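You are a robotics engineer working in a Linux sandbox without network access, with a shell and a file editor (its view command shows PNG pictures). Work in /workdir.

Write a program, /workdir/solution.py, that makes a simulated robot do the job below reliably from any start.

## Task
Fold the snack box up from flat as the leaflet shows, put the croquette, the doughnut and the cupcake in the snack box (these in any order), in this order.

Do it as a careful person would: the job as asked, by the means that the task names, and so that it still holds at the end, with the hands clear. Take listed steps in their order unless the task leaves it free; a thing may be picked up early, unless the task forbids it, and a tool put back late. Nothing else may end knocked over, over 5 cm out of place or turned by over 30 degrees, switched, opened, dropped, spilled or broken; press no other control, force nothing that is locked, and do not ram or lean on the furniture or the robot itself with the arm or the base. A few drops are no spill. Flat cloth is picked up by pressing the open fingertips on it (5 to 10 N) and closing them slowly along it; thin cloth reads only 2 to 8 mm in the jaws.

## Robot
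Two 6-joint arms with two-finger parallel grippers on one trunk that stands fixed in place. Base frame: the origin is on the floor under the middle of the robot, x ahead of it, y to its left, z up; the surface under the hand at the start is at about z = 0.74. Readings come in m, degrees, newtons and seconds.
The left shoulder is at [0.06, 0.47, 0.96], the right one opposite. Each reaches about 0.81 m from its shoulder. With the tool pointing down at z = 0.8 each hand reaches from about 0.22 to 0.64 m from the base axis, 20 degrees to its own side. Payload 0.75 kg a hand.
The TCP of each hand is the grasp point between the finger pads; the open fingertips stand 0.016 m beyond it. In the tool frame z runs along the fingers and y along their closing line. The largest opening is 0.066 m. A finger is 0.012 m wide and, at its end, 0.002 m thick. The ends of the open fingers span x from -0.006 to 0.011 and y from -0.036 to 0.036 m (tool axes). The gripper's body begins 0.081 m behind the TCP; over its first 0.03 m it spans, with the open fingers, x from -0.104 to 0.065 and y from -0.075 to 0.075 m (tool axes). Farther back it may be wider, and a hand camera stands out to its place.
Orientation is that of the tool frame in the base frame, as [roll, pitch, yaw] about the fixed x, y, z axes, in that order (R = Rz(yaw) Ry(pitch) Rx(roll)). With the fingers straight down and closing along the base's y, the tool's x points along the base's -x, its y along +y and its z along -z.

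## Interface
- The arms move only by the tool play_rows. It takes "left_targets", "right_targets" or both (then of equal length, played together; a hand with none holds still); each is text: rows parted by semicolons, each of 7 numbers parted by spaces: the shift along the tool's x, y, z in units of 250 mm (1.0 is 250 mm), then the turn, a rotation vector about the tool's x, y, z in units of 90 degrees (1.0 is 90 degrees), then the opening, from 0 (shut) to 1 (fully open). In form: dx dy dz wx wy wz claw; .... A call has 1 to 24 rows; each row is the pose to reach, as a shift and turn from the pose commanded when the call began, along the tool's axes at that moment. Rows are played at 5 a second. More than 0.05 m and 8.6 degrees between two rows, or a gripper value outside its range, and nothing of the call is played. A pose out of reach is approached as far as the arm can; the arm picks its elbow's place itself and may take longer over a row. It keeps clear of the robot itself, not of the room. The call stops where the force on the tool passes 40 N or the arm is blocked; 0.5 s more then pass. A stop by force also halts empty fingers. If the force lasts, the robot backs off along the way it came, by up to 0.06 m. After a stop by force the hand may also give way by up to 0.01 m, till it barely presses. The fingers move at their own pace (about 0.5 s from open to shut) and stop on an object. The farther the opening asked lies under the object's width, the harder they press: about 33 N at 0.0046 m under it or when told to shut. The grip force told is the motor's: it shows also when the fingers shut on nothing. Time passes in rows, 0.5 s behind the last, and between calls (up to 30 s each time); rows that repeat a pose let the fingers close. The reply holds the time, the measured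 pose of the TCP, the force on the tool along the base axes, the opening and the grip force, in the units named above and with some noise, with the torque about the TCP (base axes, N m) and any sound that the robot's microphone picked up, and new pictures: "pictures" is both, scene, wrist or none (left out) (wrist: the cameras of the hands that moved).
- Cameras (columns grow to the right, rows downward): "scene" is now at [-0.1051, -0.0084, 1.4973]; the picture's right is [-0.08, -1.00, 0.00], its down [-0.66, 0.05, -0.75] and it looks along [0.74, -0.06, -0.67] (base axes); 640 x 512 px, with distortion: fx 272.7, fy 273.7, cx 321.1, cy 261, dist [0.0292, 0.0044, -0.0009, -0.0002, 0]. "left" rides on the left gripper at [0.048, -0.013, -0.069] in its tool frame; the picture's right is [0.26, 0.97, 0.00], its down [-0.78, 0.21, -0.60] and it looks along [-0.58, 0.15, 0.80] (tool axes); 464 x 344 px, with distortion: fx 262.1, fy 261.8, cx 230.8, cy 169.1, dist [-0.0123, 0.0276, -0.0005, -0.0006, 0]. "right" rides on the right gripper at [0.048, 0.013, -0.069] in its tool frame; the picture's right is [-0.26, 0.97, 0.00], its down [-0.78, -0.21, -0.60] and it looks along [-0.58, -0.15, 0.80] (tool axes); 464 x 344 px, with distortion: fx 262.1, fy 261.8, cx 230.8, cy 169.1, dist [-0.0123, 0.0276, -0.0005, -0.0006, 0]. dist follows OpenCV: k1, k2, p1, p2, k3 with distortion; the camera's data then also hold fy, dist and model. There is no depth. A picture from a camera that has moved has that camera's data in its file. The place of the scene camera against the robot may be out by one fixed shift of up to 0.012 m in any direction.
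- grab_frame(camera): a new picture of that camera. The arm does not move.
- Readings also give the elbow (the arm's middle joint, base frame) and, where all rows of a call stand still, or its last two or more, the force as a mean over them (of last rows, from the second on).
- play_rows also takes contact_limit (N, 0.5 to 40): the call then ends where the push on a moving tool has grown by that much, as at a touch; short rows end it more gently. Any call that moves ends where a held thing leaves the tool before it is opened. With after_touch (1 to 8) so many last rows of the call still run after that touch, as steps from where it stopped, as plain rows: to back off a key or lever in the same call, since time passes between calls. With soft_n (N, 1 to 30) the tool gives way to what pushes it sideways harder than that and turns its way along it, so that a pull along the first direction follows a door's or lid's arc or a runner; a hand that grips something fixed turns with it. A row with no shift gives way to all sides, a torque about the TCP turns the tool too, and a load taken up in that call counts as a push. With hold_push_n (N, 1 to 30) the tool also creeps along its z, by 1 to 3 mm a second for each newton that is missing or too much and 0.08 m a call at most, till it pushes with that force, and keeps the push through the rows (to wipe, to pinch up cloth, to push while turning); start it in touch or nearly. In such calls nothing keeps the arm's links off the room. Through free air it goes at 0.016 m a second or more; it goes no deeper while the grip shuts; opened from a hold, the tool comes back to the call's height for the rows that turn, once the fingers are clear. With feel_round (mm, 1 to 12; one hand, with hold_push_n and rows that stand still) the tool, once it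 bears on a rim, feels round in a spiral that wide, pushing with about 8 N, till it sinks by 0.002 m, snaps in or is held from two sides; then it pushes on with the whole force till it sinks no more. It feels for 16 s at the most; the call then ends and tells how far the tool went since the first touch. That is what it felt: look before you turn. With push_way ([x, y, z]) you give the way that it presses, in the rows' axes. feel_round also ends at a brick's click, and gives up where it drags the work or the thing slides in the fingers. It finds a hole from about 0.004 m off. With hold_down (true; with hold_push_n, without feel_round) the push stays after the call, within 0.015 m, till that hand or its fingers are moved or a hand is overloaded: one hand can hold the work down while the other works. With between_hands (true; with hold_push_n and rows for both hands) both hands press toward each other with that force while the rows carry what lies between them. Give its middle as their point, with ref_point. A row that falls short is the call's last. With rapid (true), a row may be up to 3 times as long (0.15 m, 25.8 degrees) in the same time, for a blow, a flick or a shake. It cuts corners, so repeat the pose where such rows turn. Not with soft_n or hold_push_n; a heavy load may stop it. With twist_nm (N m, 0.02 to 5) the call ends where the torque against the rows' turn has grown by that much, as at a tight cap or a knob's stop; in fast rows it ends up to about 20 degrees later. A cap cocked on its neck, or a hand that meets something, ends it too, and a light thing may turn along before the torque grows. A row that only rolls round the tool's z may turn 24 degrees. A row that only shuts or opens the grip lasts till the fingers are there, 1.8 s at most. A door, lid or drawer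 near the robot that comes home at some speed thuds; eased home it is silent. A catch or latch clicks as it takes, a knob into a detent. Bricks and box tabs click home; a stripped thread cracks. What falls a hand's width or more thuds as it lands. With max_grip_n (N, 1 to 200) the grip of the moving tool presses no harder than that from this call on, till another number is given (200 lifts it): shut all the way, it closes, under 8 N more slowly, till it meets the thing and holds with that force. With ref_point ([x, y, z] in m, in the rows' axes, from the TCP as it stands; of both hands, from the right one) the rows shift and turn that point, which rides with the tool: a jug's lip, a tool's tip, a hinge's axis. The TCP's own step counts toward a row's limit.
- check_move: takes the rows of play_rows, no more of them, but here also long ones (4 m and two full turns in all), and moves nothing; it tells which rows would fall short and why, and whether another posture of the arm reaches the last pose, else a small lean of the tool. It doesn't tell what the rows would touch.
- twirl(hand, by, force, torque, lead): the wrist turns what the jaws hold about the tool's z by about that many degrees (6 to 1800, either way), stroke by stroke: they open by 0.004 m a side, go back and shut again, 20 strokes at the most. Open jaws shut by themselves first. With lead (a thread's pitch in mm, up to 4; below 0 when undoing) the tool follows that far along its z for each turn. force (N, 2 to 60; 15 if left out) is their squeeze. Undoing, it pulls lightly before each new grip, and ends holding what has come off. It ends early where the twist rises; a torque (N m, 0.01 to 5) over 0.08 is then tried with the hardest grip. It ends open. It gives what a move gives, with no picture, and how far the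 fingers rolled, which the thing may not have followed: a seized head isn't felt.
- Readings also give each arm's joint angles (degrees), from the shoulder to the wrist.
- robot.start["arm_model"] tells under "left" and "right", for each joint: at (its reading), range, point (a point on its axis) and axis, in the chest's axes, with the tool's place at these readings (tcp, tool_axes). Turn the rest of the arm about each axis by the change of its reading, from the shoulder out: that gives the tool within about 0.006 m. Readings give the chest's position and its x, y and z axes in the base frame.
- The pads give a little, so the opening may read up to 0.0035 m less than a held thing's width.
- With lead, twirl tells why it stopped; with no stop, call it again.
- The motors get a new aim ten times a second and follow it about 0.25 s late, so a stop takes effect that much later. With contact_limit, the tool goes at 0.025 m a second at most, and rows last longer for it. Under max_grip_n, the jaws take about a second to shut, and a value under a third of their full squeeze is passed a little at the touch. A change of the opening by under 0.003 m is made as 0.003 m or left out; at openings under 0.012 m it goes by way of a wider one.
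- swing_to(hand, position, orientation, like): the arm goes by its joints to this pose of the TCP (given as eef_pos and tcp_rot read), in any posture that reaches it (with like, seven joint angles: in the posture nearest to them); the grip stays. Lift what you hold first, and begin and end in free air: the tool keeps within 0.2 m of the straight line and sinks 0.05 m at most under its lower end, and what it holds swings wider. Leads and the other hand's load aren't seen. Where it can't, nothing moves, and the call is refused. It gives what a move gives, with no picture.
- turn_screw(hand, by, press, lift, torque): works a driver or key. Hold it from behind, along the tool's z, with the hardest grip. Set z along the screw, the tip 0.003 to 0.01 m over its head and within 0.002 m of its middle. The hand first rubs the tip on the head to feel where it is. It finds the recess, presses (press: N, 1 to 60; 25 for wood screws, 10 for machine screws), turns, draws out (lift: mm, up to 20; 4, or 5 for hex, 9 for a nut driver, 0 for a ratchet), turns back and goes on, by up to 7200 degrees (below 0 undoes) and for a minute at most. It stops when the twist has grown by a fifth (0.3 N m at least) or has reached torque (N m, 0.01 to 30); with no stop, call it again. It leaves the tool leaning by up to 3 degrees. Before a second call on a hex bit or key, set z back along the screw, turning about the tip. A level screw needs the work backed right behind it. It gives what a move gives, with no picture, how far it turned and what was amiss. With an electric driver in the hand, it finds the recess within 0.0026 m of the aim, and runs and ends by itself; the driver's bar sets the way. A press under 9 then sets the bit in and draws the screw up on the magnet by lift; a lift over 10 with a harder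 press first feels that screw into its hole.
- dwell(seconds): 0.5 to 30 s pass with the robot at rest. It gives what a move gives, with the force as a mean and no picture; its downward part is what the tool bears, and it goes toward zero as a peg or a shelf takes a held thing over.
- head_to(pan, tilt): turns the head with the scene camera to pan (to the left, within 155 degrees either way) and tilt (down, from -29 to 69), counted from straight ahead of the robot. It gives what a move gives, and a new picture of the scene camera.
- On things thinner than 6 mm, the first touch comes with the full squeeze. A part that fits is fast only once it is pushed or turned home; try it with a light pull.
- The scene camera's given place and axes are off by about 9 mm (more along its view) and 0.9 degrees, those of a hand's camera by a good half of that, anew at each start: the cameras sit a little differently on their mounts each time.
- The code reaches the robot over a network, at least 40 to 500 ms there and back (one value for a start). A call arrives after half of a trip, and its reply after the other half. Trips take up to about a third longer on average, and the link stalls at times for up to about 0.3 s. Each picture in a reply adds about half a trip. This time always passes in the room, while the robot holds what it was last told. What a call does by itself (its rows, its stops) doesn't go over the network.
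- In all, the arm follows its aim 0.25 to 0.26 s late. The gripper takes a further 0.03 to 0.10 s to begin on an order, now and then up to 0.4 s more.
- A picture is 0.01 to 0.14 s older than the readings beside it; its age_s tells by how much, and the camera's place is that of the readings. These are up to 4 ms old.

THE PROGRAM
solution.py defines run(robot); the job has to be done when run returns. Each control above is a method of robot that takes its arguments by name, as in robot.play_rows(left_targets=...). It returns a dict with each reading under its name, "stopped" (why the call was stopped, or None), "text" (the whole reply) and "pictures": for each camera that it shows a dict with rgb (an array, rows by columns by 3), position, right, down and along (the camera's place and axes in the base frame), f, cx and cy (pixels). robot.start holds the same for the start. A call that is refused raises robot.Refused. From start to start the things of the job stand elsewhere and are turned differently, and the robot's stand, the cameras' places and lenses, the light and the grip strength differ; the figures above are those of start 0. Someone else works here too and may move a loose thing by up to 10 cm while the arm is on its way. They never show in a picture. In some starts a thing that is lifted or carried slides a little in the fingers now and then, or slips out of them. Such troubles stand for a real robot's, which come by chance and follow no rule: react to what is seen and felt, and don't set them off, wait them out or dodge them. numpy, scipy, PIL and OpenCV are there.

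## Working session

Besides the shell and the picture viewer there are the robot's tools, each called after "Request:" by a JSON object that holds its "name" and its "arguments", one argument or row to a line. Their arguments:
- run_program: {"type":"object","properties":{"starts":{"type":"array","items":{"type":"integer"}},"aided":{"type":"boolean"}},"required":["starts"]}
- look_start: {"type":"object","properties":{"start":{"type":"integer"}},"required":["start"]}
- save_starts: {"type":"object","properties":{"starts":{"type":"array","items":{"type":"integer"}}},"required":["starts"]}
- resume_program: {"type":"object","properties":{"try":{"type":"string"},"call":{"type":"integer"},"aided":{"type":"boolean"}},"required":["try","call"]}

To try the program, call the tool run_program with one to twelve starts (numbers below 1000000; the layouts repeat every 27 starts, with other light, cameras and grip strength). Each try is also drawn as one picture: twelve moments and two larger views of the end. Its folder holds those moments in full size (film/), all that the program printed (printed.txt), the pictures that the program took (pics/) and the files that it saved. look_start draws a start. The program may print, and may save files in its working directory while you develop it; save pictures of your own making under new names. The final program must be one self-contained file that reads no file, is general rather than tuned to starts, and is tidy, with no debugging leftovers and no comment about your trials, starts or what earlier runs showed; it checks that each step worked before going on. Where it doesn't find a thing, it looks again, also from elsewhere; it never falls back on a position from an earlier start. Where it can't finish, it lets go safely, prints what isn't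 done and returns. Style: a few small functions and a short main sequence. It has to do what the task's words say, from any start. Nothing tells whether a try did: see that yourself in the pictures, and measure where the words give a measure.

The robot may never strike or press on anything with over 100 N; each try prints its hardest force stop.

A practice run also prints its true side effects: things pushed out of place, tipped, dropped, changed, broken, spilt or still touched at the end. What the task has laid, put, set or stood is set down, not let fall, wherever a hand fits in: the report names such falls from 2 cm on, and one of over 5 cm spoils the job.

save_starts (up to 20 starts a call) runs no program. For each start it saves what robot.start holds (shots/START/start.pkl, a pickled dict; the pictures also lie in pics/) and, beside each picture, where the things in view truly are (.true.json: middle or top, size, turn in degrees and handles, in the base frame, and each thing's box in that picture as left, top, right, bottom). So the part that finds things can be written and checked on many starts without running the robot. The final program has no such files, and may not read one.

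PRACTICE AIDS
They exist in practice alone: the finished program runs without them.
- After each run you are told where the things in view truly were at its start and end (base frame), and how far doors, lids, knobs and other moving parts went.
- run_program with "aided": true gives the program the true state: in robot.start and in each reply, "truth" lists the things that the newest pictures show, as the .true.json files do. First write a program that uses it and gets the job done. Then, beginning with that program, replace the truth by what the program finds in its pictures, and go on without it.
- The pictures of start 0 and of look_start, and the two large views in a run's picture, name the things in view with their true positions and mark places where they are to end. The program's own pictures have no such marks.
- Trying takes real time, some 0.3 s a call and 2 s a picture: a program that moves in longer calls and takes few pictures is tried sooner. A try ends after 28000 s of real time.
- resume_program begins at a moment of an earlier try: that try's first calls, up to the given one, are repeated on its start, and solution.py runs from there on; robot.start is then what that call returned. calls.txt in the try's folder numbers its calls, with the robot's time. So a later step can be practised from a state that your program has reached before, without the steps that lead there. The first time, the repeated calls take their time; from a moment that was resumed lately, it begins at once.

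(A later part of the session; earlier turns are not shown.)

```bash
cd /workdir && cat src/e_ends.py
```

```text
# ---------------------------------------------------------------- the ends

# The inner fingertip's way over an end: millimetres out from the outer wall's crease and up, lean, opening in mm.
ROLL_OVER = [(78, 53, 35, 0), (45, 54, 35, 0), (23, 66, 35, 25), (4, 72, 35, 50), (-11, 73, 35, 50),
             (-22, 68, 33, 50), (-31, 59, 28, 52), (-35, 47, 20, 54), (-34, 34, 10, 52)]
ROLL_CREASED = [(20, 64, 32, 40), (17, 49, 32, 38), (2, 48, 32, 32), (-12, 46, 32, 28), (-20, 40, 28, 28),
                (-23, 30, 16, 32)]
ROLL_DOWN = [(-29, 20, 3, 48), (-26, 6, 0, 44)]


def slanted(hand, box, lean=33):
    return down(box.far, (-hand.side * box.left, lean))


def look_at_end(hand, box, holder, free=(), guesses=()):
    free = [*free] if box.rigid else [('wall', 1), *free]
    return look(hand, box, slanted(hand, box), hand.side * box.left * 0.09, free, guesses, holder)


def sweep_ear(hand, box, side, first, radius):
    """A fingertip sweeps the ear round, from the angle first to well past its place."""
    def at(deg):
        return tip_at(arc(crease, end, -out, deg, np.interp(deg, (10, 70), (radius, 0.047))), R)

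    out, end, R = side * box.far, hand.side * box.left, slanted(hand, box, 38 if side > 0 else 33)
    crease = arc(box.centre + end * EAR_CREASE + out * HALF_WIDTH, out, UP, box.creases['wall', side], 0.012)
    p = at(first)[0] + out * (0.047 - radius) / 2
    hand.move((p + UP * 0.07, R, 0))
    hand.settle(p + UP * 0.05, R, 0)
    hand.settle(p, R, 0, step=0.015)
    if hand.follow(map(at, np.linspace(first, 132, 14)[1:]), most=0.016, lag=0.032):
        hand.wait(5)
        hand.move(*map(at, np.linspace(132, 60, 7)), (at(60)[0] + UP * 0.06 + end * 0.03, R, 0), step=0.012)
        box.creases['ear', side, hand.side] = 80
    else:
        p = hand.pose[0]
        hand.move((p + end * 0.02, R, 0), (p + end * 0.03 + UP * 0.07, R, 0), step=0.012)


def fold_ear(hand, box, holder, side):
    ear = 'ear', side, hand.side
    for first, shorter in (-48, 0), (-70, 0.006), (-70, 0), (-70, 0.01):
        sweep_ear(hand, box, side, first, (0.045 if side < 0 else 0.037) - shorter)
        view, x = look_at_end(hand, box, holder, guesses=[{ear: 0}, {ear: 80}])
        box.creases[ear] = 83 if view.shows_folded(x, box.creases, ear) else 0
        if box.creases[ear]:
            return
    raise Failed('an ear does not stay folded in')


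def lift_flap(hand, box, holder):
    """The holder tips the box up; a finger goes under the end's flap and lifts it."""
    def at(out, up, lean=48):
        return tip_at(box.centre + end * (HALF_LENGTH + out) + UP * up, slanted(hand, box, lean), 1, end)

    end, (p, R) = hand.side * box.left, holder.pose
    pivot, Q = box.centre - end * 0.2, turn(np.cross(end, UP), 9.7)
    holder.sync()
    holder.ease()
    holder.settle(p + UP * 0.006, R, 0, tolerance=0.003)
    hand.move(at(0.135, 0.1))
    holder.settle(pivot + Q @ (p - pivot), Q @ R, 0, swing=4)
    hand.settle(*at(0.125, 0.06), step=0.015)
    hand.settle(*at(0.076, 0.025), step=0.01)
    holder.move((p, R, 0), step=0.005, swing=2)
    holder.press(10, 8, hold_down=True)
    hand.follow([at(radius * cos(deg), radius * sin(deg), 55 - deg / 5)
                 for radius, deg in ((0.074, 32), (0.068, 45), (0.062, 60), (0.06, 75), (0.06, 88), (0.06, 98))])
    hand.wait(2)
    hand.move(at(0.016, 0.058, 37), at(0.042, 0.042, 37), at(0.125, 0.09, 37), step=0.012)
    hand.sync()


def raise_flap(hand, box, holder):
    outer = 'outer', hand.side
    for _ in range(4):
        steady(holder, box)
        lift_flap(hand, box, holder)
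        box.creases[outer] = 49
        look_at_end(hand, box, holder, [outer], [{outer: 0}, {outer: 25}])
        if box.creases[outer] > 35:
            return
    raise Failed('an end wall does not come up')


def nudge_near_wall(hand, box):
    """Sets the free long wall upright, else its ear stands too high for the flap to roll over it."""
    def at(out, up):
        point = box.centre + hand.side * box.left * 0.06 - box.far * (HALF_WIDTH + out) + UP * up
        return tip_at(point, slanted(hand, box))

    hand.move(at(0.04, 0.11))
    hand.settle(*at(0.04, 0.034), step=0.015, tolerance=0.003)
    hand.follow([at(out, 0.034) for out in (0.02, 0.01, 0.005)], most=0.008)
    hand.move(at(0.035, 0.04), at(0.04, 0.11), step=0.015)
    box.creases['wall', -1] = max(box.creases['wall', -1], 84)


def roll_flap(hand, box):
    """The inner finger rolls the flap over the ears and down; tells whether it got there."""
    end = hand.side * box.left
    way = (ROLL_CREASED if box.creases['inner', hand.side] > 30 else ROLL_OVER) + ROLL_DOWN
    (p, R, claw), *path = [tip_at(box.centre + end * HALF_LENGTH + (end * out + UP * up) / 1000,
                                  slanted(hand, box, lean), gap / 1000 / JAWS, -end) for out, up, lean, gap in way]
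    hand.move((p + end * 0.015 + UP * 0.05, R, claw), (p + end * 0.015 + UP * 0.022, R, claw))
    hand.settle(p, R, claw)
    return hand.follow(path, relief=end * 0.004 + UP * 0.003)


def squeeze_flap(hand, box):
    """The jaws squeeze the rolled flap flat, rocking to ease its tabs over the floor; tells whether it is."""
    end = hand.side * box.left
    for claw in (0.5, 0.35, 0.25, 0.15, 0, 0):
        hand.move((hand.aim[0] + 0.5 * hand.give(hand.read('force') * LEVEL), None, claw), STAY, STAY, max_grip_n=200)
    for lean in (8, 11, 14, 14):
        if hand.gap < 0.0115:
            break
        (p, R, _), Q = hand.aim, turn(np.cross(UP, end), lean)
        pivot = p + tip(R, hand.gap / JAWS, end)
        hand.move((pivot + Q @ (p - pivot), Q @ R, 0), STAY, STAY, (p, R, 0), STAY, STAY, swing=3)
    return 0.004 < hand.gap < 0.0115


def seat_tabs(hand, box, clicks):
    """Strokes the squeezed flap down, lets go, and presses on its top until the hand has heard so many clicks."""
    if hand.clicks < clicks:
        hand.sync()
        hand.move((None, None, 0.2), STAY, (hand.aim[0] + UP * 0.012, None, None), STAY)
        hand.grip(0, 3, max_grip_n=14)
        hand.press(12, 5)
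        hand.ease()
    p, R = hand.pose
    top = p * LEVEL + UP * (TABLE + 0.076) - hand.side * box.left * 0.001
    hand.let_go()
    for force in (16, 24):
        hand.settle(top + UP * 0.01, R, 0.05)
        hand.settle(top, R, 0.05)
        hand.press(force, 8)
        hand.sync()
        hand.move((top + UP * 0.02, R, None), step=0.015)
        if hand.clicks >= clicks:
            break


def lock_flap(hand, box, holder):
    """Rolls the flap in until it stays there by its tabs; it only passes a held wall that is truly upright."""
    locked, *sprung = (flap_state(hand.side, *angles) for angles in ((90, 82, 99), (52, 55, 50), (51, 33, 70), (50,)))
    for aside in (0, -3.5, 3.5, 0):
        steady(holder, box, UPRIGHT + aside)
        look_at_end(hand, box, holder, [('outer', hand.side)])
        if not box.rigid:
            nudge_near_wall(hand, box)
        clicks = hand.clicks + 2
        if roll_flap(hand, box) and squeeze_flap(hand, box):
            seat_tabs(hand, box, clicks)
            box.creases.update(locked)
        else:
            hand.let_go(0.6)
            box.creases.update(sprung[0])
        look_at_end(hand, box, holder, guesses=[locked, *sprung, flap_state(hand.side, 35, 55)])
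        if box.creases['inner', hand.side] > 90:
            box.creases.update({('wall', 1): 90, ('wall', -1): 88, **{('ear', s, hand.side): 90 for s in SIDES}})
            return
    raise Failed('an end wall does not lock')


def fold_end(hand, box, holder, folding_spot, rolling_spot):
    """Ears in, outer wall up and inner wall rolled in, while the other hand holds the box."""
    hold(holder, box)
    slide(holder, box, folding_spot)
    steady(holder, box)
    look_at_end(hand, box, holder)
    for side in (-1, 1):
        fold_ear(hand, box, holder, side)
    raise_flap(hand, box, holder)
    slide(holder, box, rolling_spot)
    lock_flap(hand, box, holder)
```

```bash
cd /workdir && cat src/f_food.py
```

```text
# ---------------------------------------------------------------- the food

TRAY, LIFT = TABLE + 0.004, 0.064
TINT_AXES = np.array([(1, -2, 1), (1, 0, -1), (1 / 3, 1 / 3, 1 / 3)]).T


class Food:
    """Half its length and width, the height of its coloured part, its tint and how much that varies."""

    def __init__(self, name, half, height, tint, spread):
        self.name, self.half, self.height, self.tint, self.spread = name, np.array(half), height, tint, spread
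        self.oblong, self.claw = half[0] > half[1], min(1, (2 * half[1] + 0.016) / JAWS)


CROQUETTE = Food('croquette', (0.038, 0.018), 0.015, (-0.29, 0.98, 4.65), (0.16, 0.27, 0.5))
CUPCAKE = Food('cupcake', (0.0225, 0.0225), 0.029, (0.38, 0.26, 5.1), (0.19, 0.27, 0.5))
DOUGHNUT = Food('doughnut', (0.027, 0.027), 0.014, (0.07, 0.4, 3.85), (0.11, 0.27, 0.5))
FOODS = CROQUETTE, CUPCAKE, DOUGHNUT


def match_food(view, food, around, reach, box=None):
    """The best match near a place, outside the box if one is given: its score, its middle and the way it lies."""
    def plane(half):
        return grid(np.arange(-int(half / cell), int(half / cell) + 1) * cell, 2)[:, :, 0]

    def mean_likeness(mask, least_seen):
        like, share = (cv2.filter2D(image, -1, mask / mask.sum(), borderType=0) for image in (likeness, seen))
        return like / np.maximum(share, least_seen)

    cell = max(0.001, reach / 100)
    places = plane(reach + 0.05) + [*around[:2], TRAY + food.height]
    uv = view.project(np.zeros(7), places - UP * TABLE)
    seen = 1 - sample(view.fingers, uv, 1)
    likeness = np.exp(-0.5 * length((view.colours @ TINT_AXES - food.tint) / food.spread) ** 2)
    likeness = sample(likeness.astype('f4'), uv) * seen
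    excluded = (np.abs(places - around)[..., :2].max(2) > reach + 0.01) | (box is not None and box.covers(places, 0.02))
    matches = []
    for yaw in range(0, 180 if food.oblong else 1, 4):
        patch = (plane(0.05) @ turn(UP, yaw))[..., :2]
        body, wider = (((patch / (food.half + more)) ** (4 if food.oblong else 2)).sum(2) < 1 for more in (0, 0.01))
        score = np.where(excluded, -1, mean_likeness(body, 0.7) - mean_likeness(wider & ~body, 0.5))
        matches.append((score.max(), places.reshape(-1, 3)[score.argmax()], turn(UP, yaw) @ X))
    return max(matches, key=lambda match: match[0])


def outward(hand, point):
    return unit((point - hand.shoulder) * LEVEL)


def reaching(hand, point, R):
    """Leans the tool outward as far as the arm's reach asks for."""
    for _ in range(35):
        if length((point - R[:, 2] * 0.2 - hand.shoulder) * LEVEL) > 0.578:
            R = turn(np.cross(-UP, outward(hand, point)), 1) @ R
    return R


def survey(hand, box, food):
    """Looks over the table from one place after another; returns the food's middle and lie, or None."""
    for x, y in (0.47, -0.27), (0.4, -0.4), (0.58, -0.24), (0.42, -0.14), (0.52, -0.42), (0.38, -0.26), (0.5, -0.03):
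        spot = np.array([x, y, TRAY])
        for view in hand.view(spot, down(outward(hand, spot)), 0.33), head_view(hand.reply):
            score, at, lie = match_food(view, food, spot, 0.18, box)
            if score > 0.3:
                return at, lie
    return None


def hover(hand, at, bulge, height):
    """A picture from this high over a place."""
    R = reaching(hand, at, down(bulge))
    p = at - R[:, 2] * height + R[:, 0] * (0.004 + 0.4 * (height - 0.042))
    p[0] = max(p[0], min(at[0], 0.29))
    hand.settle(p, R, 1, tolerance=height / 15)
    return hand.snap()


def home_in(hand, box, food, at, bulge):
    """Comes down over the food, looking from ever closer; returns its middle and the way for the gripper's back,
    which keeps the fingers clear of other food, or None if it is gone."""
    others = [other for other in FOODS if other is not food and other not in box.inside]
    for height, reach in (0.16, 0.1), (0.085, 0.07), (0.042, 0.03):
        bulge = bulge * np.copysign(1, bulge @ outward(hand, at))
        view = hover(hand, at, bulge, height)
        score, seen, lie = match_food(view, food, at, reach)
        if score < 0.22 or length((seen - at) * LEVEL) > height * 0.45:
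            return None
        at = seen
        if food.oblong:
            bulge = lie * np.copysign(1, lie @ bulge)
        elif height > 0.05:
            for score, beside, _ in (match_food(view, other, at, 0.075) for other in others):
                if score > 0.3 and 0.02 < length((beside - at) * LEVEL) < 0.075:
                    bulge = unit((beside - at) * LEVEL)
    return at, bulge


def holds_food(hand):
    return hand.aim[2] == 0 and hand.gap > 0.02


def pick(hand, food, at, R):
    """Straddles the food, feels for the tray and grips lightly; tells whether it holds the food."""
    def tips_up(height):
        return at - R[:, 0] * 0.004 + R[:, 2] * (TRAY + height - at[2] - tip(R)[2]) / R[2, 2], R, food.claw

    hand.settle(*tips_up(food.height + 0.022))
    hand.follow(map(tips_up, np.linspace(food.height + 0.015, 0.012, 4)), most=0.01, gain=0.8)
    hand.shift(R[:, 2] * 0.03, step=0.0025, contact_limit=3)
    hand.ease()
    if hand.pose[0][2] > tips_up(0.008)[0][2]:
        return False
    hand.shift(UP * food.height / 3)
    hand.grip(0, 8, max_grip_n=4)
    return holds_food(hand)


def set_down(hand, food, p, R):
    """Lowers the food until it touches, then lets go."""
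    hand.follow([(p + UP * up, R, 0) for up in (0.05, 0.038, 0.026, 0.014)], most=0.01, gain=0.8)
    hand.shift(-UP * 0.025, step=0.0025, contact_limit=3)
    hand.grip(food.claw, 3)
    hand.ease()
    hand.shift(-R[:, 2] * 0.075, step=0.012)
    hand.sync()


def free_place(hand, box, food):
    """Where the food's middle is to go, and the way for the gripper's back there.

    The croquette lies across the middle. The others go beside it, and from close by it shows the hand's error.
    """
    centre = box.centre + UP * (2 * HALF_CARD + food.height)
    if food.oblong:
        return centre, -box.far
    middle = box.inside[CROQUETTE][1] if CROQUETTE in box.inside else 0
    narrow = np.copysign(1, box.inside[CUPCAKE][1] - middle if CUPCAKE in box.inside else middle)
    if CROQUETTE in box.inside:
        expected = box.centre + turn(UP, box.place[2]) @ box.inside[CROQUETTE]
        score, at, _ = match_food(hover(hand, expected, box.left, 0.085), CROQUETTE, expected, 0.03)
        hand.shift(UP * 0.04)
        centre = centre + (at - expected) * LEVEL * (score > 0.2)
    return centre + box.left * (middle + (narrow if food is CUPCAKE else -narrow) * 0.1055) / 2, box.left


def deliver(hand, box, food, p, R, box_seen):
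    """Carries the lifted food to this pose in the box; tells whether it is held there and the box hasn't moved."""
    if holds_food(hand):
        hand.settle(p + UP * LIFT, R, 0, step=0.02, swing=6, tolerance=0.003)
    now = None if box_seen is None else seen_by_head(hand, box, box_seen)
    if now is not None and length((now - box_seen)[:2]) > 0.015:
        box.place += now - box_seen
        return False
    if holds_food(hand):
        set_down(hand, food, p, R)
        return True
    return False


def fetch(hand, box, food, deg):
    """One go at moving the food into the box, with the jaws turned by deg; tells whether it was set down there."""
    corrections, box_seen = (hand.rise, hand.twist), seen_by_head(hand, box, box.place)
    place, place_bulge = free_place(hand, box, food)
    found = survey(hand, box, food)
    if found:
        hand.correct(0, hand.usual_twist)
        found = home_in(hand, box, food, found[0], found[1] if food.oblong else turn(UP, deg) @ outward(hand, found[0]))
    if not found:
        return False
    at, bulge = found
    R = reaching(hand, at, down(bulge))
    if not pick(hand, food, at, R):
        return False
    start = hand.pose[0]
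    hand.settle(start + UP * LIFT, R, 0, step=0.015, tolerance=0.004)
    hand.correct(*corrections)
    S = reaching(hand, place, down(place_bulge) @ down(bulge).T @ R)
    placed = deliver(hand, box, food, place - S @ ((at - start) @ R * [1, 0, 1]), S, box_seen)
    if holds_food(hand):
        hand.settle(start + UP * LIFT, R, 0, step=0.02, swing=6, tolerance=0.003)
        set_down(hand, food, start, R)
    return placed


def look_into(hand, box):
    look(hand, box, reaching(hand, box.centre, down(box.left)), box.left * 0.015, distance=0.29)


def pack(hand, box, food):
    """Fetches the food until it is seen in the box; tells whether it is."""
    for deg in (0, 0, 50, -50, 0, 50):
        placed = fetch(hand, box, food, deg)
        p = hand.pose[0]
        hand.move((None, None, food.claw), (np.r_[p[:2], max(p[2], TABLE + 0.14)], None, None), step=0.015)
        look_into(hand, box)
        score, at, _ = match_food(hand.snap(), food, box.centre, 0.08)
        if score > (0.12 if placed else 0.22) and box.covers(at, -0.018):
            box.inside[food] = turn(UP, -box.place[2]) @ (at - box.centre)
            return True
    return False


# ---------------------------------------------------------------- the job

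# Places for the box at which both arms reach the end that is being folded.
RIGHT_END_FOLDING, RIGHT_END_ROLLING, LEFT_END_FOLDING = (0.39, 0.165), (0.385, 0.09), (0.39, 0.075)


def fold_box(left, right, box):
    fold_long_walls(left, box)
    fold_end(right, box, left, RIGHT_END_FOLDING, RIGHT_END_ROLLING)
    right.park()
    slide(left, box, LEFT_END_FOLDING)
    left.let_go()
    left.park()
    fold_end(left, box, right, LEFT_END_FOLDING, LEFT_END_FOLDING)
    left.park()


def turn_box(hand, box, x):
    """Turns the held box so that the arm reaches all of its floor, and leaves it about x ahead."""
    slide(hand, box, (0.39, 0.09), -90)
    slide(hand, box, (x, 0.04), -90)
    hand.let_go()
    look_into(hand, box)


def withdraw(*hands):
    """Sets down what the hands still hold, lets go and parks them."""
    for hand in hands:
        hand.sync()
        if holds_food(hand):
            hand.shift(-UP * 0.1, step=0.005, contact_limit=3)
        if hand.pose[0][2] < TABLE + 0.1:
            hand.let_go(min(1, max(0.4, hand.gap / JAWS + 0.2)))
    for hand in hands:
        hand.park()


def run(robot):
    reply = dict(robot.start)
    left, right = Hand(robot, 'left', reply), Hand(robot, 'right', reply)
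    undone = {'box': 'the box is not folded', **{food: f'the {food.name} is not in the box' for food in FOODS}}
    try:
        withdraw(right, left)
        box = find_blank(robot)
        packing_x = max(0.38, box.place[0] - 0.09)
        fold_box(left, right, box)
        del undone['box']
        turn_box(right, box, packing_x)
        for food in FOODS:
            if pack(right, box, food):
                del undone[food]
    except (Failed, robot.Refused) as reason:
        print('Stopped:', reason)
    with contextlib.suppress(robot.Refused):
        withdraw(right, left)
    print('Not done: ' + '; '.join(undone.values()) if undone else 'The box is folded and the food is in it.')
```

```bash
cd /workdir && cat src/a_model.py src/b_pictures.py
```

```text
"""Folds the snack box up from its flat blank and packs the croquette, the cupcake and the doughnut into it.

The box is measured by fitting a model of its panels to the edges in the pictures, the food by its colour and
shape. Lengths are in metres and angles in degrees. The box's axes are 'far' (across it) and 'left' (along it);
a 'side' of 1 or -1 picks the far or near long wall, and each hand folds the end that lies on its own side.
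"""
import contextlib
import re

import cv2
import numpy as np
from scipy.spatial.transform import Rotation

X, Y, UP = np.eye(3)
LEVEL = X + Y
SIDES = (1, -1)
TABLE = 0.74
JAWS = 0.066
STAY = (None, None, None)


class Failed(Exception):
    """A step that could not be done."""


# ---------------------------------------------------------------- geometry

def length(v):
    return np.linalg.norm(v, axis=-1)


def unit(v):
    return np.asarray(v, float) / length(v)[..., None]


def cos(deg):
    return np.cos(np.radians(deg))


def sin(deg):
    return np.sin(np.radians(deg))


def rotation(vector):
    return Rotation.from_rotvec(np.radians(vector)).as_matrix()


def turn(axis, deg):
    return rotation(unit(axis) * deg)


def turn_between(A, B):
    return np.degrees(Rotation.from_matrix(A.T @ B).as_rotvec())


def arc(origin, first, second, deg, radius):
    return origin + (first * cos(deg) + second * sin(deg)) * radius


def down(bulge, *leans):
    """Tool axes with the fingers down and the gripper's back toward bulge; each (way, degrees) leans the tips."""
    R = np.column_stack([-bulge, np.cross(UP, bulge), -UP])
    for way, deg in leans:
        R = turn(np.cross(-UP, way), deg) @ R
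    return R


def tip(R, claw=0, toward=None):
    """From the TCP to a fingertip: of open jaws, the one that lies toward the given way."""
    side = 0 if toward is None else np.sign(R[:, 1] @ toward)
    return R @ [0.004, side * claw * JAWS / 2, 0.016]


def tip_at(point, R, claw=0, toward=None):
    return point - tip(R, claw, toward), R, claw


# ---------------------------------------------------------------- the box

def outline(*millimetres):
    """A panel's corners, away from its crease and along it, given those of one half."""
    return np.array([*millimetres, *[(r, -t) for r, t in millimetres[::-1]]]) / 1000


HALF_WIDTH, HALF_LENGTH, HALF_CARD, WALL_HEIGHT, EAR_CREASE = 0.0664, 0.0982, 0.0015, 0.0484, 0.095
BASE = outline((-98.2, 66.4), (98.2, 66.4))
WALL = outline((0, 94.5), (48, 94.5))
EAR = np.array([(3, 0), (3, 57.3), (5.8, 60.4), (30.2, 60.4), (43.8, 37.1), (46.8, 0)]) / 1000
FLAP = {'outer': outline((0, 68.3), (48, 68.3)), 'strip': outline((0, 65), (7, 65)),
        'inner': outline((0, 64.3), (45.7, 61.7))}
FLAT = {**{(name, s): 0.0 for name in ('wall', *FLAP) for s in SIDES},
        **{('ear', s, end): 0.0 for s in SIDES for end in SIDES}}
SLOT_RIM = ([(0.089 + 0.0022 * s, t, -s, 0) for s in SIDES for t in (0.027, 0.035, 0.043)]
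            + [(0.089, 0.0348 + 0.0137 * s, 0, -s) for s in SIDES * 2])
SLOTS = np.vstack([np.multiply(SLOT_RIM, [end, s, end, s]) for end in SIDES for s in SIDES])


class Box:
    """What is known of the box: its x, y and yaw, the angles of its creases and where the food lies in it."""

    def __init__(self, place, creases=FLAT):
        self.place, self.creases, self.inside = np.array(place, float), dict(creases), {}

    @property
    def centre(self):
        return np.r_[self.place[:2], TABLE]

    @property
    def far(self):
        return turn(UP, self.place[2]) @ X

    @property
    def left(self):
        return turn(UP, self.place[2]) @ Y

    @property
    def rigid(self):
        """Whether a locked end holds the long walls upright."""
        return any(self.creases['inner', end] > 90 for end in SIDES)

    def covers(self, points, margin):
        across, along = (np.abs((points - self.centre) @ axis) for axis in (self.far, self.left))
        return (across < HALF_WIDTH + margin) & (along < HALF_LENGTH + margin)


def flap_state(end, *angles):
    return {(name, end): deg for name, deg in zip(FLAP, (*angles, 0, 0))}


def panels(creases):
    """Each panel's origin, axis away from its crease, second axis and outline, in the box's frame."""
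    found = {('base',): (UP * HALF_CARD, Y, X, BASE)}
    for s in SIDES:
        origin, deg = X * s * HALF_WIDTH + UP * HALF_CARD, creases['wall', s]
        rising, inward = arc(0, X * s, UP, deg, 1), arc(0, UP, -X * s, deg, 1)
        found['wall', s] = origin, rising, Y, WALL
        for end in SIDES:
            along = arc(0, Y * end, inward, creases['ear', s, end], 1)
            found['ear', s, end] = origin + Y * end * EAR_CREASE, rising, along, EAR
        origin, deg = Y * s * HALF_LENGTH + UP * HALF_CARD, 0
        for name, shape in FLAP.items():
            deg += creases[name, s]
            found[name, s] = origin, arc(0, Y * s, UP, deg, 1), X, shape
            origin = arc(origin, Y * s, UP, deg, shape[1, 0])
    return found


def outline_points(name, shape):
    """Points round a panel, with their outward directions; the long creases, which hardly show, are left out."""
    rows = []
    for a, b in zip(shape, np.roll(shape, -1, 0)):
        count, outward = int(length(b - a) / 0.006), unit(b - a)[::-1] * [1, -1]
        outward *= np.sign(outward @ (a - shape.mean(0)))
        rows += [[*(a + (b - a) * (i + 0.5) / count), *outward] for i in range(count)]
    rows = np.array(rows)
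    if name == 'base':
        return np.vstack([SLOTS, rows[(abs(rows[:, 3]) < 0.5) | (abs(rows[:, 0]) > 0.07)]])
    return rows[(rows[:, 2] > -0.5) | (abs(rows[:, 1]) > 0.07)] if name == 'wall' else rows


OUTLINES = {key: outline_points(key[0], panel[3]) for key, panel in panels(FLAT).items()}


def edges(creases):
    """The outline points of all panels (the slots' first), their outward directions and their tangents."""
    parts = []
    for key, (origin, first, second, _) in panels(creases).items():
        rows = OUTLINES[key]
        parts.append([origin + rows[:, :2] @ [first, second], rows[:, 2:] @ [first, second],
                      rows[:, 2:] @ [-second, first]])
    parts[0][0][:len(SLOTS), 2] += HALF_CARD
    return np.concatenate(parts, axis=1)


def first_hit(creases, eye, points):
    """How far along each ray from the eye (1 at its point) the box is first met."""
    nearest, rays = np.full(len(points), np.inf), points - eye
    for origin, first, second, shape in panels(creases).values():
        normal, side = np.cross(first, second), np.roll(shape, -1, 0) - shape
        t = ((origin - eye) @ normal) / (rays @ normal + 1e-12)
        hit = (eye + rays * t[:, None] - origin) @ np.array([first, second]).T
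        left = side[:, 0] * (hit[:, 1:] - shape[:, 1]) - side[:, 1] * (hit[:, :1] - shape[:, 0])
        nearest = np.where(((left > 0).all(1) | (left < 0).all(1)) & (t > 0), np.minimum(nearest, t), nearest)
    return nearest


# ---------------------------------------------------------------- pictures

FINGER_EDGES = np.array([[(9.1, 33, 16), (-1.1, 33, 16)], [(9.1, 33.1, 16), (15.3, 47.4, -16)],
                         [(-1.1, 33, 16), (-17.9, 37.1, -34)]]) / 1000
FINGER_HULL = np.array([(x, y, z) for z, xs, thick in ((16, (-1, 9), 2), (-40, (-20, 21), 27), (-62, (-28, 24), 38))
                        for x in xs for y in (0, thick)]) / 1000


def camera(pic):
    axes = Rotation.from_matrix(np.column_stack([pic['right'], pic['down'], pic['along']])).as_matrix()
    return np.array(pic['position'], float), axes


def pixels(pic, points):
    """Where points given in the camera's frame show in its picture."""
    x, y = np.moveaxis(points[..., :2] / np.maximum(points[..., 2:], 1e-3), -1, 0)
    k1, k2, p1, p2, k3 = pic['dist']
    r = np.minimum(x * x + y * y, 3)
    gain = 1 + r * (k1 + r * (k2 + r * k3))
    return np.stack([pic['f'] * (x * gain + 2 * p1 * x * y + p2 * (r + 2 * x * x)) + pic['cx'],
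                     pic['fy'] * (y * gain + p1 * (r + 2 * y * y) + 2 * p2 * x * y) + pic['cy']], -1)


def log_colours(pic):
    return np.log(cv2.GaussianBlur(pic['rgb'].astype('f4'), (0, 0), 0.8) + 10)


def sample(image, uv, outside=0):
    places = np.clip(uv, -99, 9999).reshape(len(uv), -1, 2).astype('f4')
    return cv2.remap(image, places, None, cv2.INTER_LINEAR, borderValue=outside).reshape(uv.shape[:-1])


def grid(steps, dimensions):
    return np.stack(np.meshgrid(*[steps] * dimensions, *[[0.0]] * (3 - dimensions)), -1)


def edge_normals(project, points, tangents):
    uv = project(points)
    return uv, unit(project(points + tangents * 1e-4) - uv)[:, ::-1] * [1, -1]


def contrast(image, uv, normals, gap):
    return np.nan_to_num(sample(image, uv - normals * gap, np.nan) - sample(image, uv + normals * gap, np.nan))


def contrast_across(image, uv, normals, offsets, gap):
    return contrast(image, uv[:, None] + offsets[:, None] * normals[:, None], normals[:, None], gap)


def find_edges(image, uv, normals, reach, signed):
    """The strongest step in the image across each point: where it lies and how strong it is."""
    offsets = np.arange(-reach, reach + 1.0)
    steps = contrast_across(image, uv, normals, offsets, 1.5)
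    steps = (steps if signed else np.abs(steps)) * (1 - 0.3 * (offsets / reach) ** 2)
    best = np.clip(steps.argmax(1), 1, len(offsets) - 2)
    before, peak, after = (steps[np.arange(len(uv)), best + i] for i in (-1, 0, 1))
    shift = offsets[best] + np.clip((before - after) / (2 * np.minimum(before - 2 * peak + after, -1e-6)), -1, 1)
    return uv + shift[:, None] * normals, peak


def robust_fit(residual, x, mean, sigma, scale, rounds):
    """Gauss-Newton steps that discount outliers and keep x near a prior."""
    for _ in range(rounds):
        r = residual(x)
        J = np.array([(residual(x + step * 1e-3) - r) * 1e3 for step in np.diag(sigma)]).T
        weight = 1 / (1 + (r / scale) ** 2) / max(scale, 2) ** 2
        curvature = J.T @ (J * weight[:, None]) + np.eye(len(x))
        x = x - sigma * np.linalg.solve(curvature, J.T @ (weight * r) + (x - mean) / sigma)
    return x


def calibrate(pic, p, R):
    """A hand camera's true place and axes in the tool frame, from the edges of the open fingers."""
    eye, axes = camera(pic)
    eye, axes, grey = R.T @ (eye - p), R.T @ axes, log_colours(pic).mean(2)
    ends = np.vstack([FINGER_EDGES, FINGER_EDGES * [1, -1, 1]])
    points = np.vstack([ends[:, 0] * (1 - t) + ends[:, 1] * t for t in np.linspace(0.12, 0.88, 12)])
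    tangents = np.tile(ends[:, 1] - ends[:, 0], (12, 1)) * 30

    def project(x, points):
        return pixels(pic, (points - eye - x[:3]) @ axes @ rotation(x[3:]))

    normals = edge_normals(lambda q: project(np.zeros(6), q), points, tangents)[1]
    shifts = grid(np.linspace(-0.015, 0.015, 31), 3).reshape(-1, 3)
    steps = contrast(cv2.GaussianBlur(grey, (0, 0), 1.2), project(np.zeros(6), points - shifts[:, None]), normals, 1.5)
    x = np.r_[shifts[np.minimum(np.abs(steps), 0.15).sum(1).argmax()], 0, 0, 0]
    for reach in (6, 4, 3):
        uv, normals = edge_normals(lambda q: project(x, q), points, tangents)
        found, strength = find_edges(grey, uv, normals, reach, False)
        x = robust_fit(lambda y: ((project(y, points) - found) * normals).sum(1) * (strength > 0.06),
                       x, 0, np.repeat([0.005, 0.344], 3), reach / 4, 3)
    return eye + x[:3], axes @ rotation(x[3:])


class View:
    """A picture from a hand at (p, R), or from the head, which has no opening. Blobs are balls that hide things.

    A fit x holds the box's x, y and yaw, how much the camera is higher and turned than read, then crease angles.
    """

    def __init__(self, pic, p, R, mount, opening=None, blobs=()):
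        self.pic, self.p, self.R, self.mount, self.opening, self.blobs = pic, p, R, mount, opening, blobs
        self.colours = log_colours(pic)
        self.brown, self.grey = self.colours[..., 0] - self.colours[..., 2], self.colours.mean(2)
        fingers = np.zeros(self.grey.shape, 'u1')
        for side in () if opening is None else SIDES:
            corners = pixels(pic, ((FINGER_HULL + Y * opening / 2) * [1, side, 1] - mount[0]) @ mount[1])
            cv2.fillConvexPoly(fingers, cv2.convexHull(corners.astype('i4')), 1)
        self.fingers = cv2.dilate(fingers, np.ones((11, 11))).astype('f4')
        glare = (cv2.GaussianBlur(pic['rgb'][..., 0], (0, 0), 3) > 251) & (self.brown > 0.03)
        self.hidden = self.fingers + glare

    def eye(self, x):
        """The camera's place and axes in the box's frame."""
        back, R = turn(UP, -x[2]), rotation(x[4:7]) @ self.R
        return back @ (self.p + UP * x[3] + R @ self.mount[0] - [x[0], x[1], TABLE]), back @ R @ self.mount[1]

    def project(self, x, points):
        eye, axes = self.eye(x)
        return pixels(self.pic, (points - eye) @ axes)

    def clear(self, uv):
        return sample(self.hidden, uv, 1) == 0

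    def rim(self, x, creases):
        """The outline points' pixels and outward normals, and which of them show against the table or a slot."""
        (eye, axes), (points, outward, tangents) = self.eye(x), edges(creases)
        uv, normals = edge_normals(lambda q: self.project(x, q), points, tangents)
        normals *= np.sign((normals * (self.project(x, points + outward * 1e-4) - uv)).sum(1))[:, None]
        rays = points - eye
        seen = (rays @ axes[:, 2] > 0.04) & self.clear(uv - 4 * normals) & self.clear(uv)
        for centre, radius in self.blobs:
            centre = turn(UP, -x[2]) @ (centre - [x[0], x[1], TABLE]) - eye
            seen &= length(rays * np.clip(rays @ centre / length(rays) ** 2, 0, 1)[:, None] - centre) > radius
        silhouette = np.zeros(self.grey.shape, 'u1')
        for origin, first, second, shape in panels(creases).values():
            corners = self.project(x, origin + shape @ [first, second])
            cv2.fillConvexPoly(silhouette, (corners * 16).astype('i4'), 1, shift=4)
        rim = sample(silhouette.astype('f4'), uv + 1.8 * normals) < 0.5
        empty = [creases['inner', end] < 90 for end in np.sign(SLOTS[:, 0])]
        rim[:len(SLOTS)] = (first_hit(creases, eye, points[:len(SLOTS)]) > 0.99) & empty
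        return uv, normals, seen & rim

    def search(self, x, creases, shift, yaw):
        """The place within this shift and yaw where the box's rim best parts brown card from the table."""
        _, normals, rim = self.rim(x, creases)
        points, brown, best = edges(creases)[0][rim], cv2.GaussianBlur(self.brown, (0, 0), 3), (-1, x)
        count = 2 * int(shift / 0.016 / length(self.eye(x)[0])) + 1
        shifts = grid(np.linspace(-shift, shift, count), 2).reshape(-1, 3)
        for deg in np.linspace(-yaw, yaw, 2 * int(yaw / 2.5) + 1) if rim.any() else ():
            y = x + np.eye(len(x))[2] * deg
            uv = self.project(y, points + (shifts @ turn(UP, y[2]))[:, None])
            score = (np.clip(contrast(brown, uv, normals[rim], 7), 0, 0.5) * self.clear(uv)).sum(1)
            if score.max() > best[0]:
                y[:3] += shifts[score.argmax()]
                best = score.max(), y
        return best[1]

    def refine(self, x, creases, mean, sigma, reaches):
        """Pulls the rim onto the edges near it; returns the fit and the share of the rim that met one."""
        def residual(y):
            return ((self.project(y, edges(creases(y))[0][use]) - found[use]) * normals[use]).sum(1)

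        slots = slice(len(SLOTS))
        for reach in reaches:
            uv, normals, rim = self.rim(x, creases(x))
            if rim.sum() < 25:
                return x, 0
            found, strength = find_edges(self.brown, uv, normals, reach, True)
            found[slots], strength[slots] = find_edges(self.grey, uv[slots], normals[slots], reach, True)
            use = rim & (strength > max(0.06, 0.3 * np.percentile(strength[rim], 75))) & self.clear(found)
            x = robust_fit(residual, x, mean, sigma, reach / 3, 2)
        return x, (np.abs(residual(x)) < 1.8).sum() / rim.sum()

    def shows_folded(self, x, creases, ear):
        """Whether the ear's cut edge shows as a line across the box's end."""
        rows = OUTLINES[ear][(OUTLINES[ear][:, :2] > [0.02, 0.012]).all(1)]
        for deg in range(60, 121, 4):
            folded = {**creases, ear: deg}
            origin, first, second, _ = panels(folded)[ear]
            points = origin + rows[:, :2] @ [first, second]
            uv, normals = edge_normals(lambda q: self.project(x, q), points, rows[:, 2:] @ [second, -first])
            seen = (first_hit(folded, self.eye(x)[0], points) > 0.98) & self.clear(uv)
            steps = np.abs(contrast_across(self.grey, uv, normals, np.linspace(-3, 3, 13), 1)).max(1)
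            if np.minimum(steps[seen], 0.2).sum() > 0.125 * (seen.sum() + 2):
                return True
        return False


def head_view(reply, hands=()):
    pic = reply['pictures']['scene']
    eye, axes = camera(pic)
    return View(pic, eye, np.eye(3), (np.zeros(3), axes), blobs=[blob for hand in hands for blob in hand.blobs()])


def fit_box(view, box, free, shift, yaw):
    """Fits the box's place and its free creases to a view; returns the fit, all creases and the matched share.

    A fit can catch on wrong edges, so a poor one is begun anew with the camera tilted a little differently.
    """
    def creases(x):
        return {**box.creases, **dict(zip(free, x[7:]))}

    tilt, reaches = (0.4, (6, 4, 3, 2)) if view.opening is None else (2.5, (16, 10, 6, 4, 3))
    sigma = np.array([0.02, 0.02, 10, 0.006, tilt, tilt, 0.01] + [15] * len(free))
    scatter = np.array([0, 0, 3, 0.003, 0.8 * tilt, 0.8 * tilt, 0] + [4.5] * len(free))
    x = mean = np.r_[view.search(np.r_[box.place, 0, 0, 0, 0], box.creases, shift, yaw), [box.creases[f] for f in free]]
    best_merit, best, best_share, noise = -1, x, 0, np.random.default_rng(0)
    for attempt in range(16):
        x, share = view.refine(x, creases, mean, sigma, reaches)
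        merit = share - 0.005 * (((x - mean) / sigma)[3:] ** 2).sum()
        if merit > best_merit:
            best_merit, best, best_share = merit, x, share
        if best_share > 0.93 or attempt > 2 and best_share < 0.4:
            break
        x = (mean if attempt % 2 else best) + noise.normal(size=len(x)) * scatter * (attempt > 0)
        x = view.search(x, creases(x), 0.03, 5)
    return best, creases(best), best_share


def best_fit(view, box, free, guesses, shift, yaw):
    """Where the box doesn't look as expected, tries other guesses of its creases too."""
    fits = [fit_box(view, box, free, shift, yaw)]
    if fits[0][2] < 0.85:
        fits += [fit_box(view, Box(box.place, {**box.creases, **guess}), free, shift, yaw) for guess in guesses]
    return max(fits, key=lambda fit: fit[2])
```

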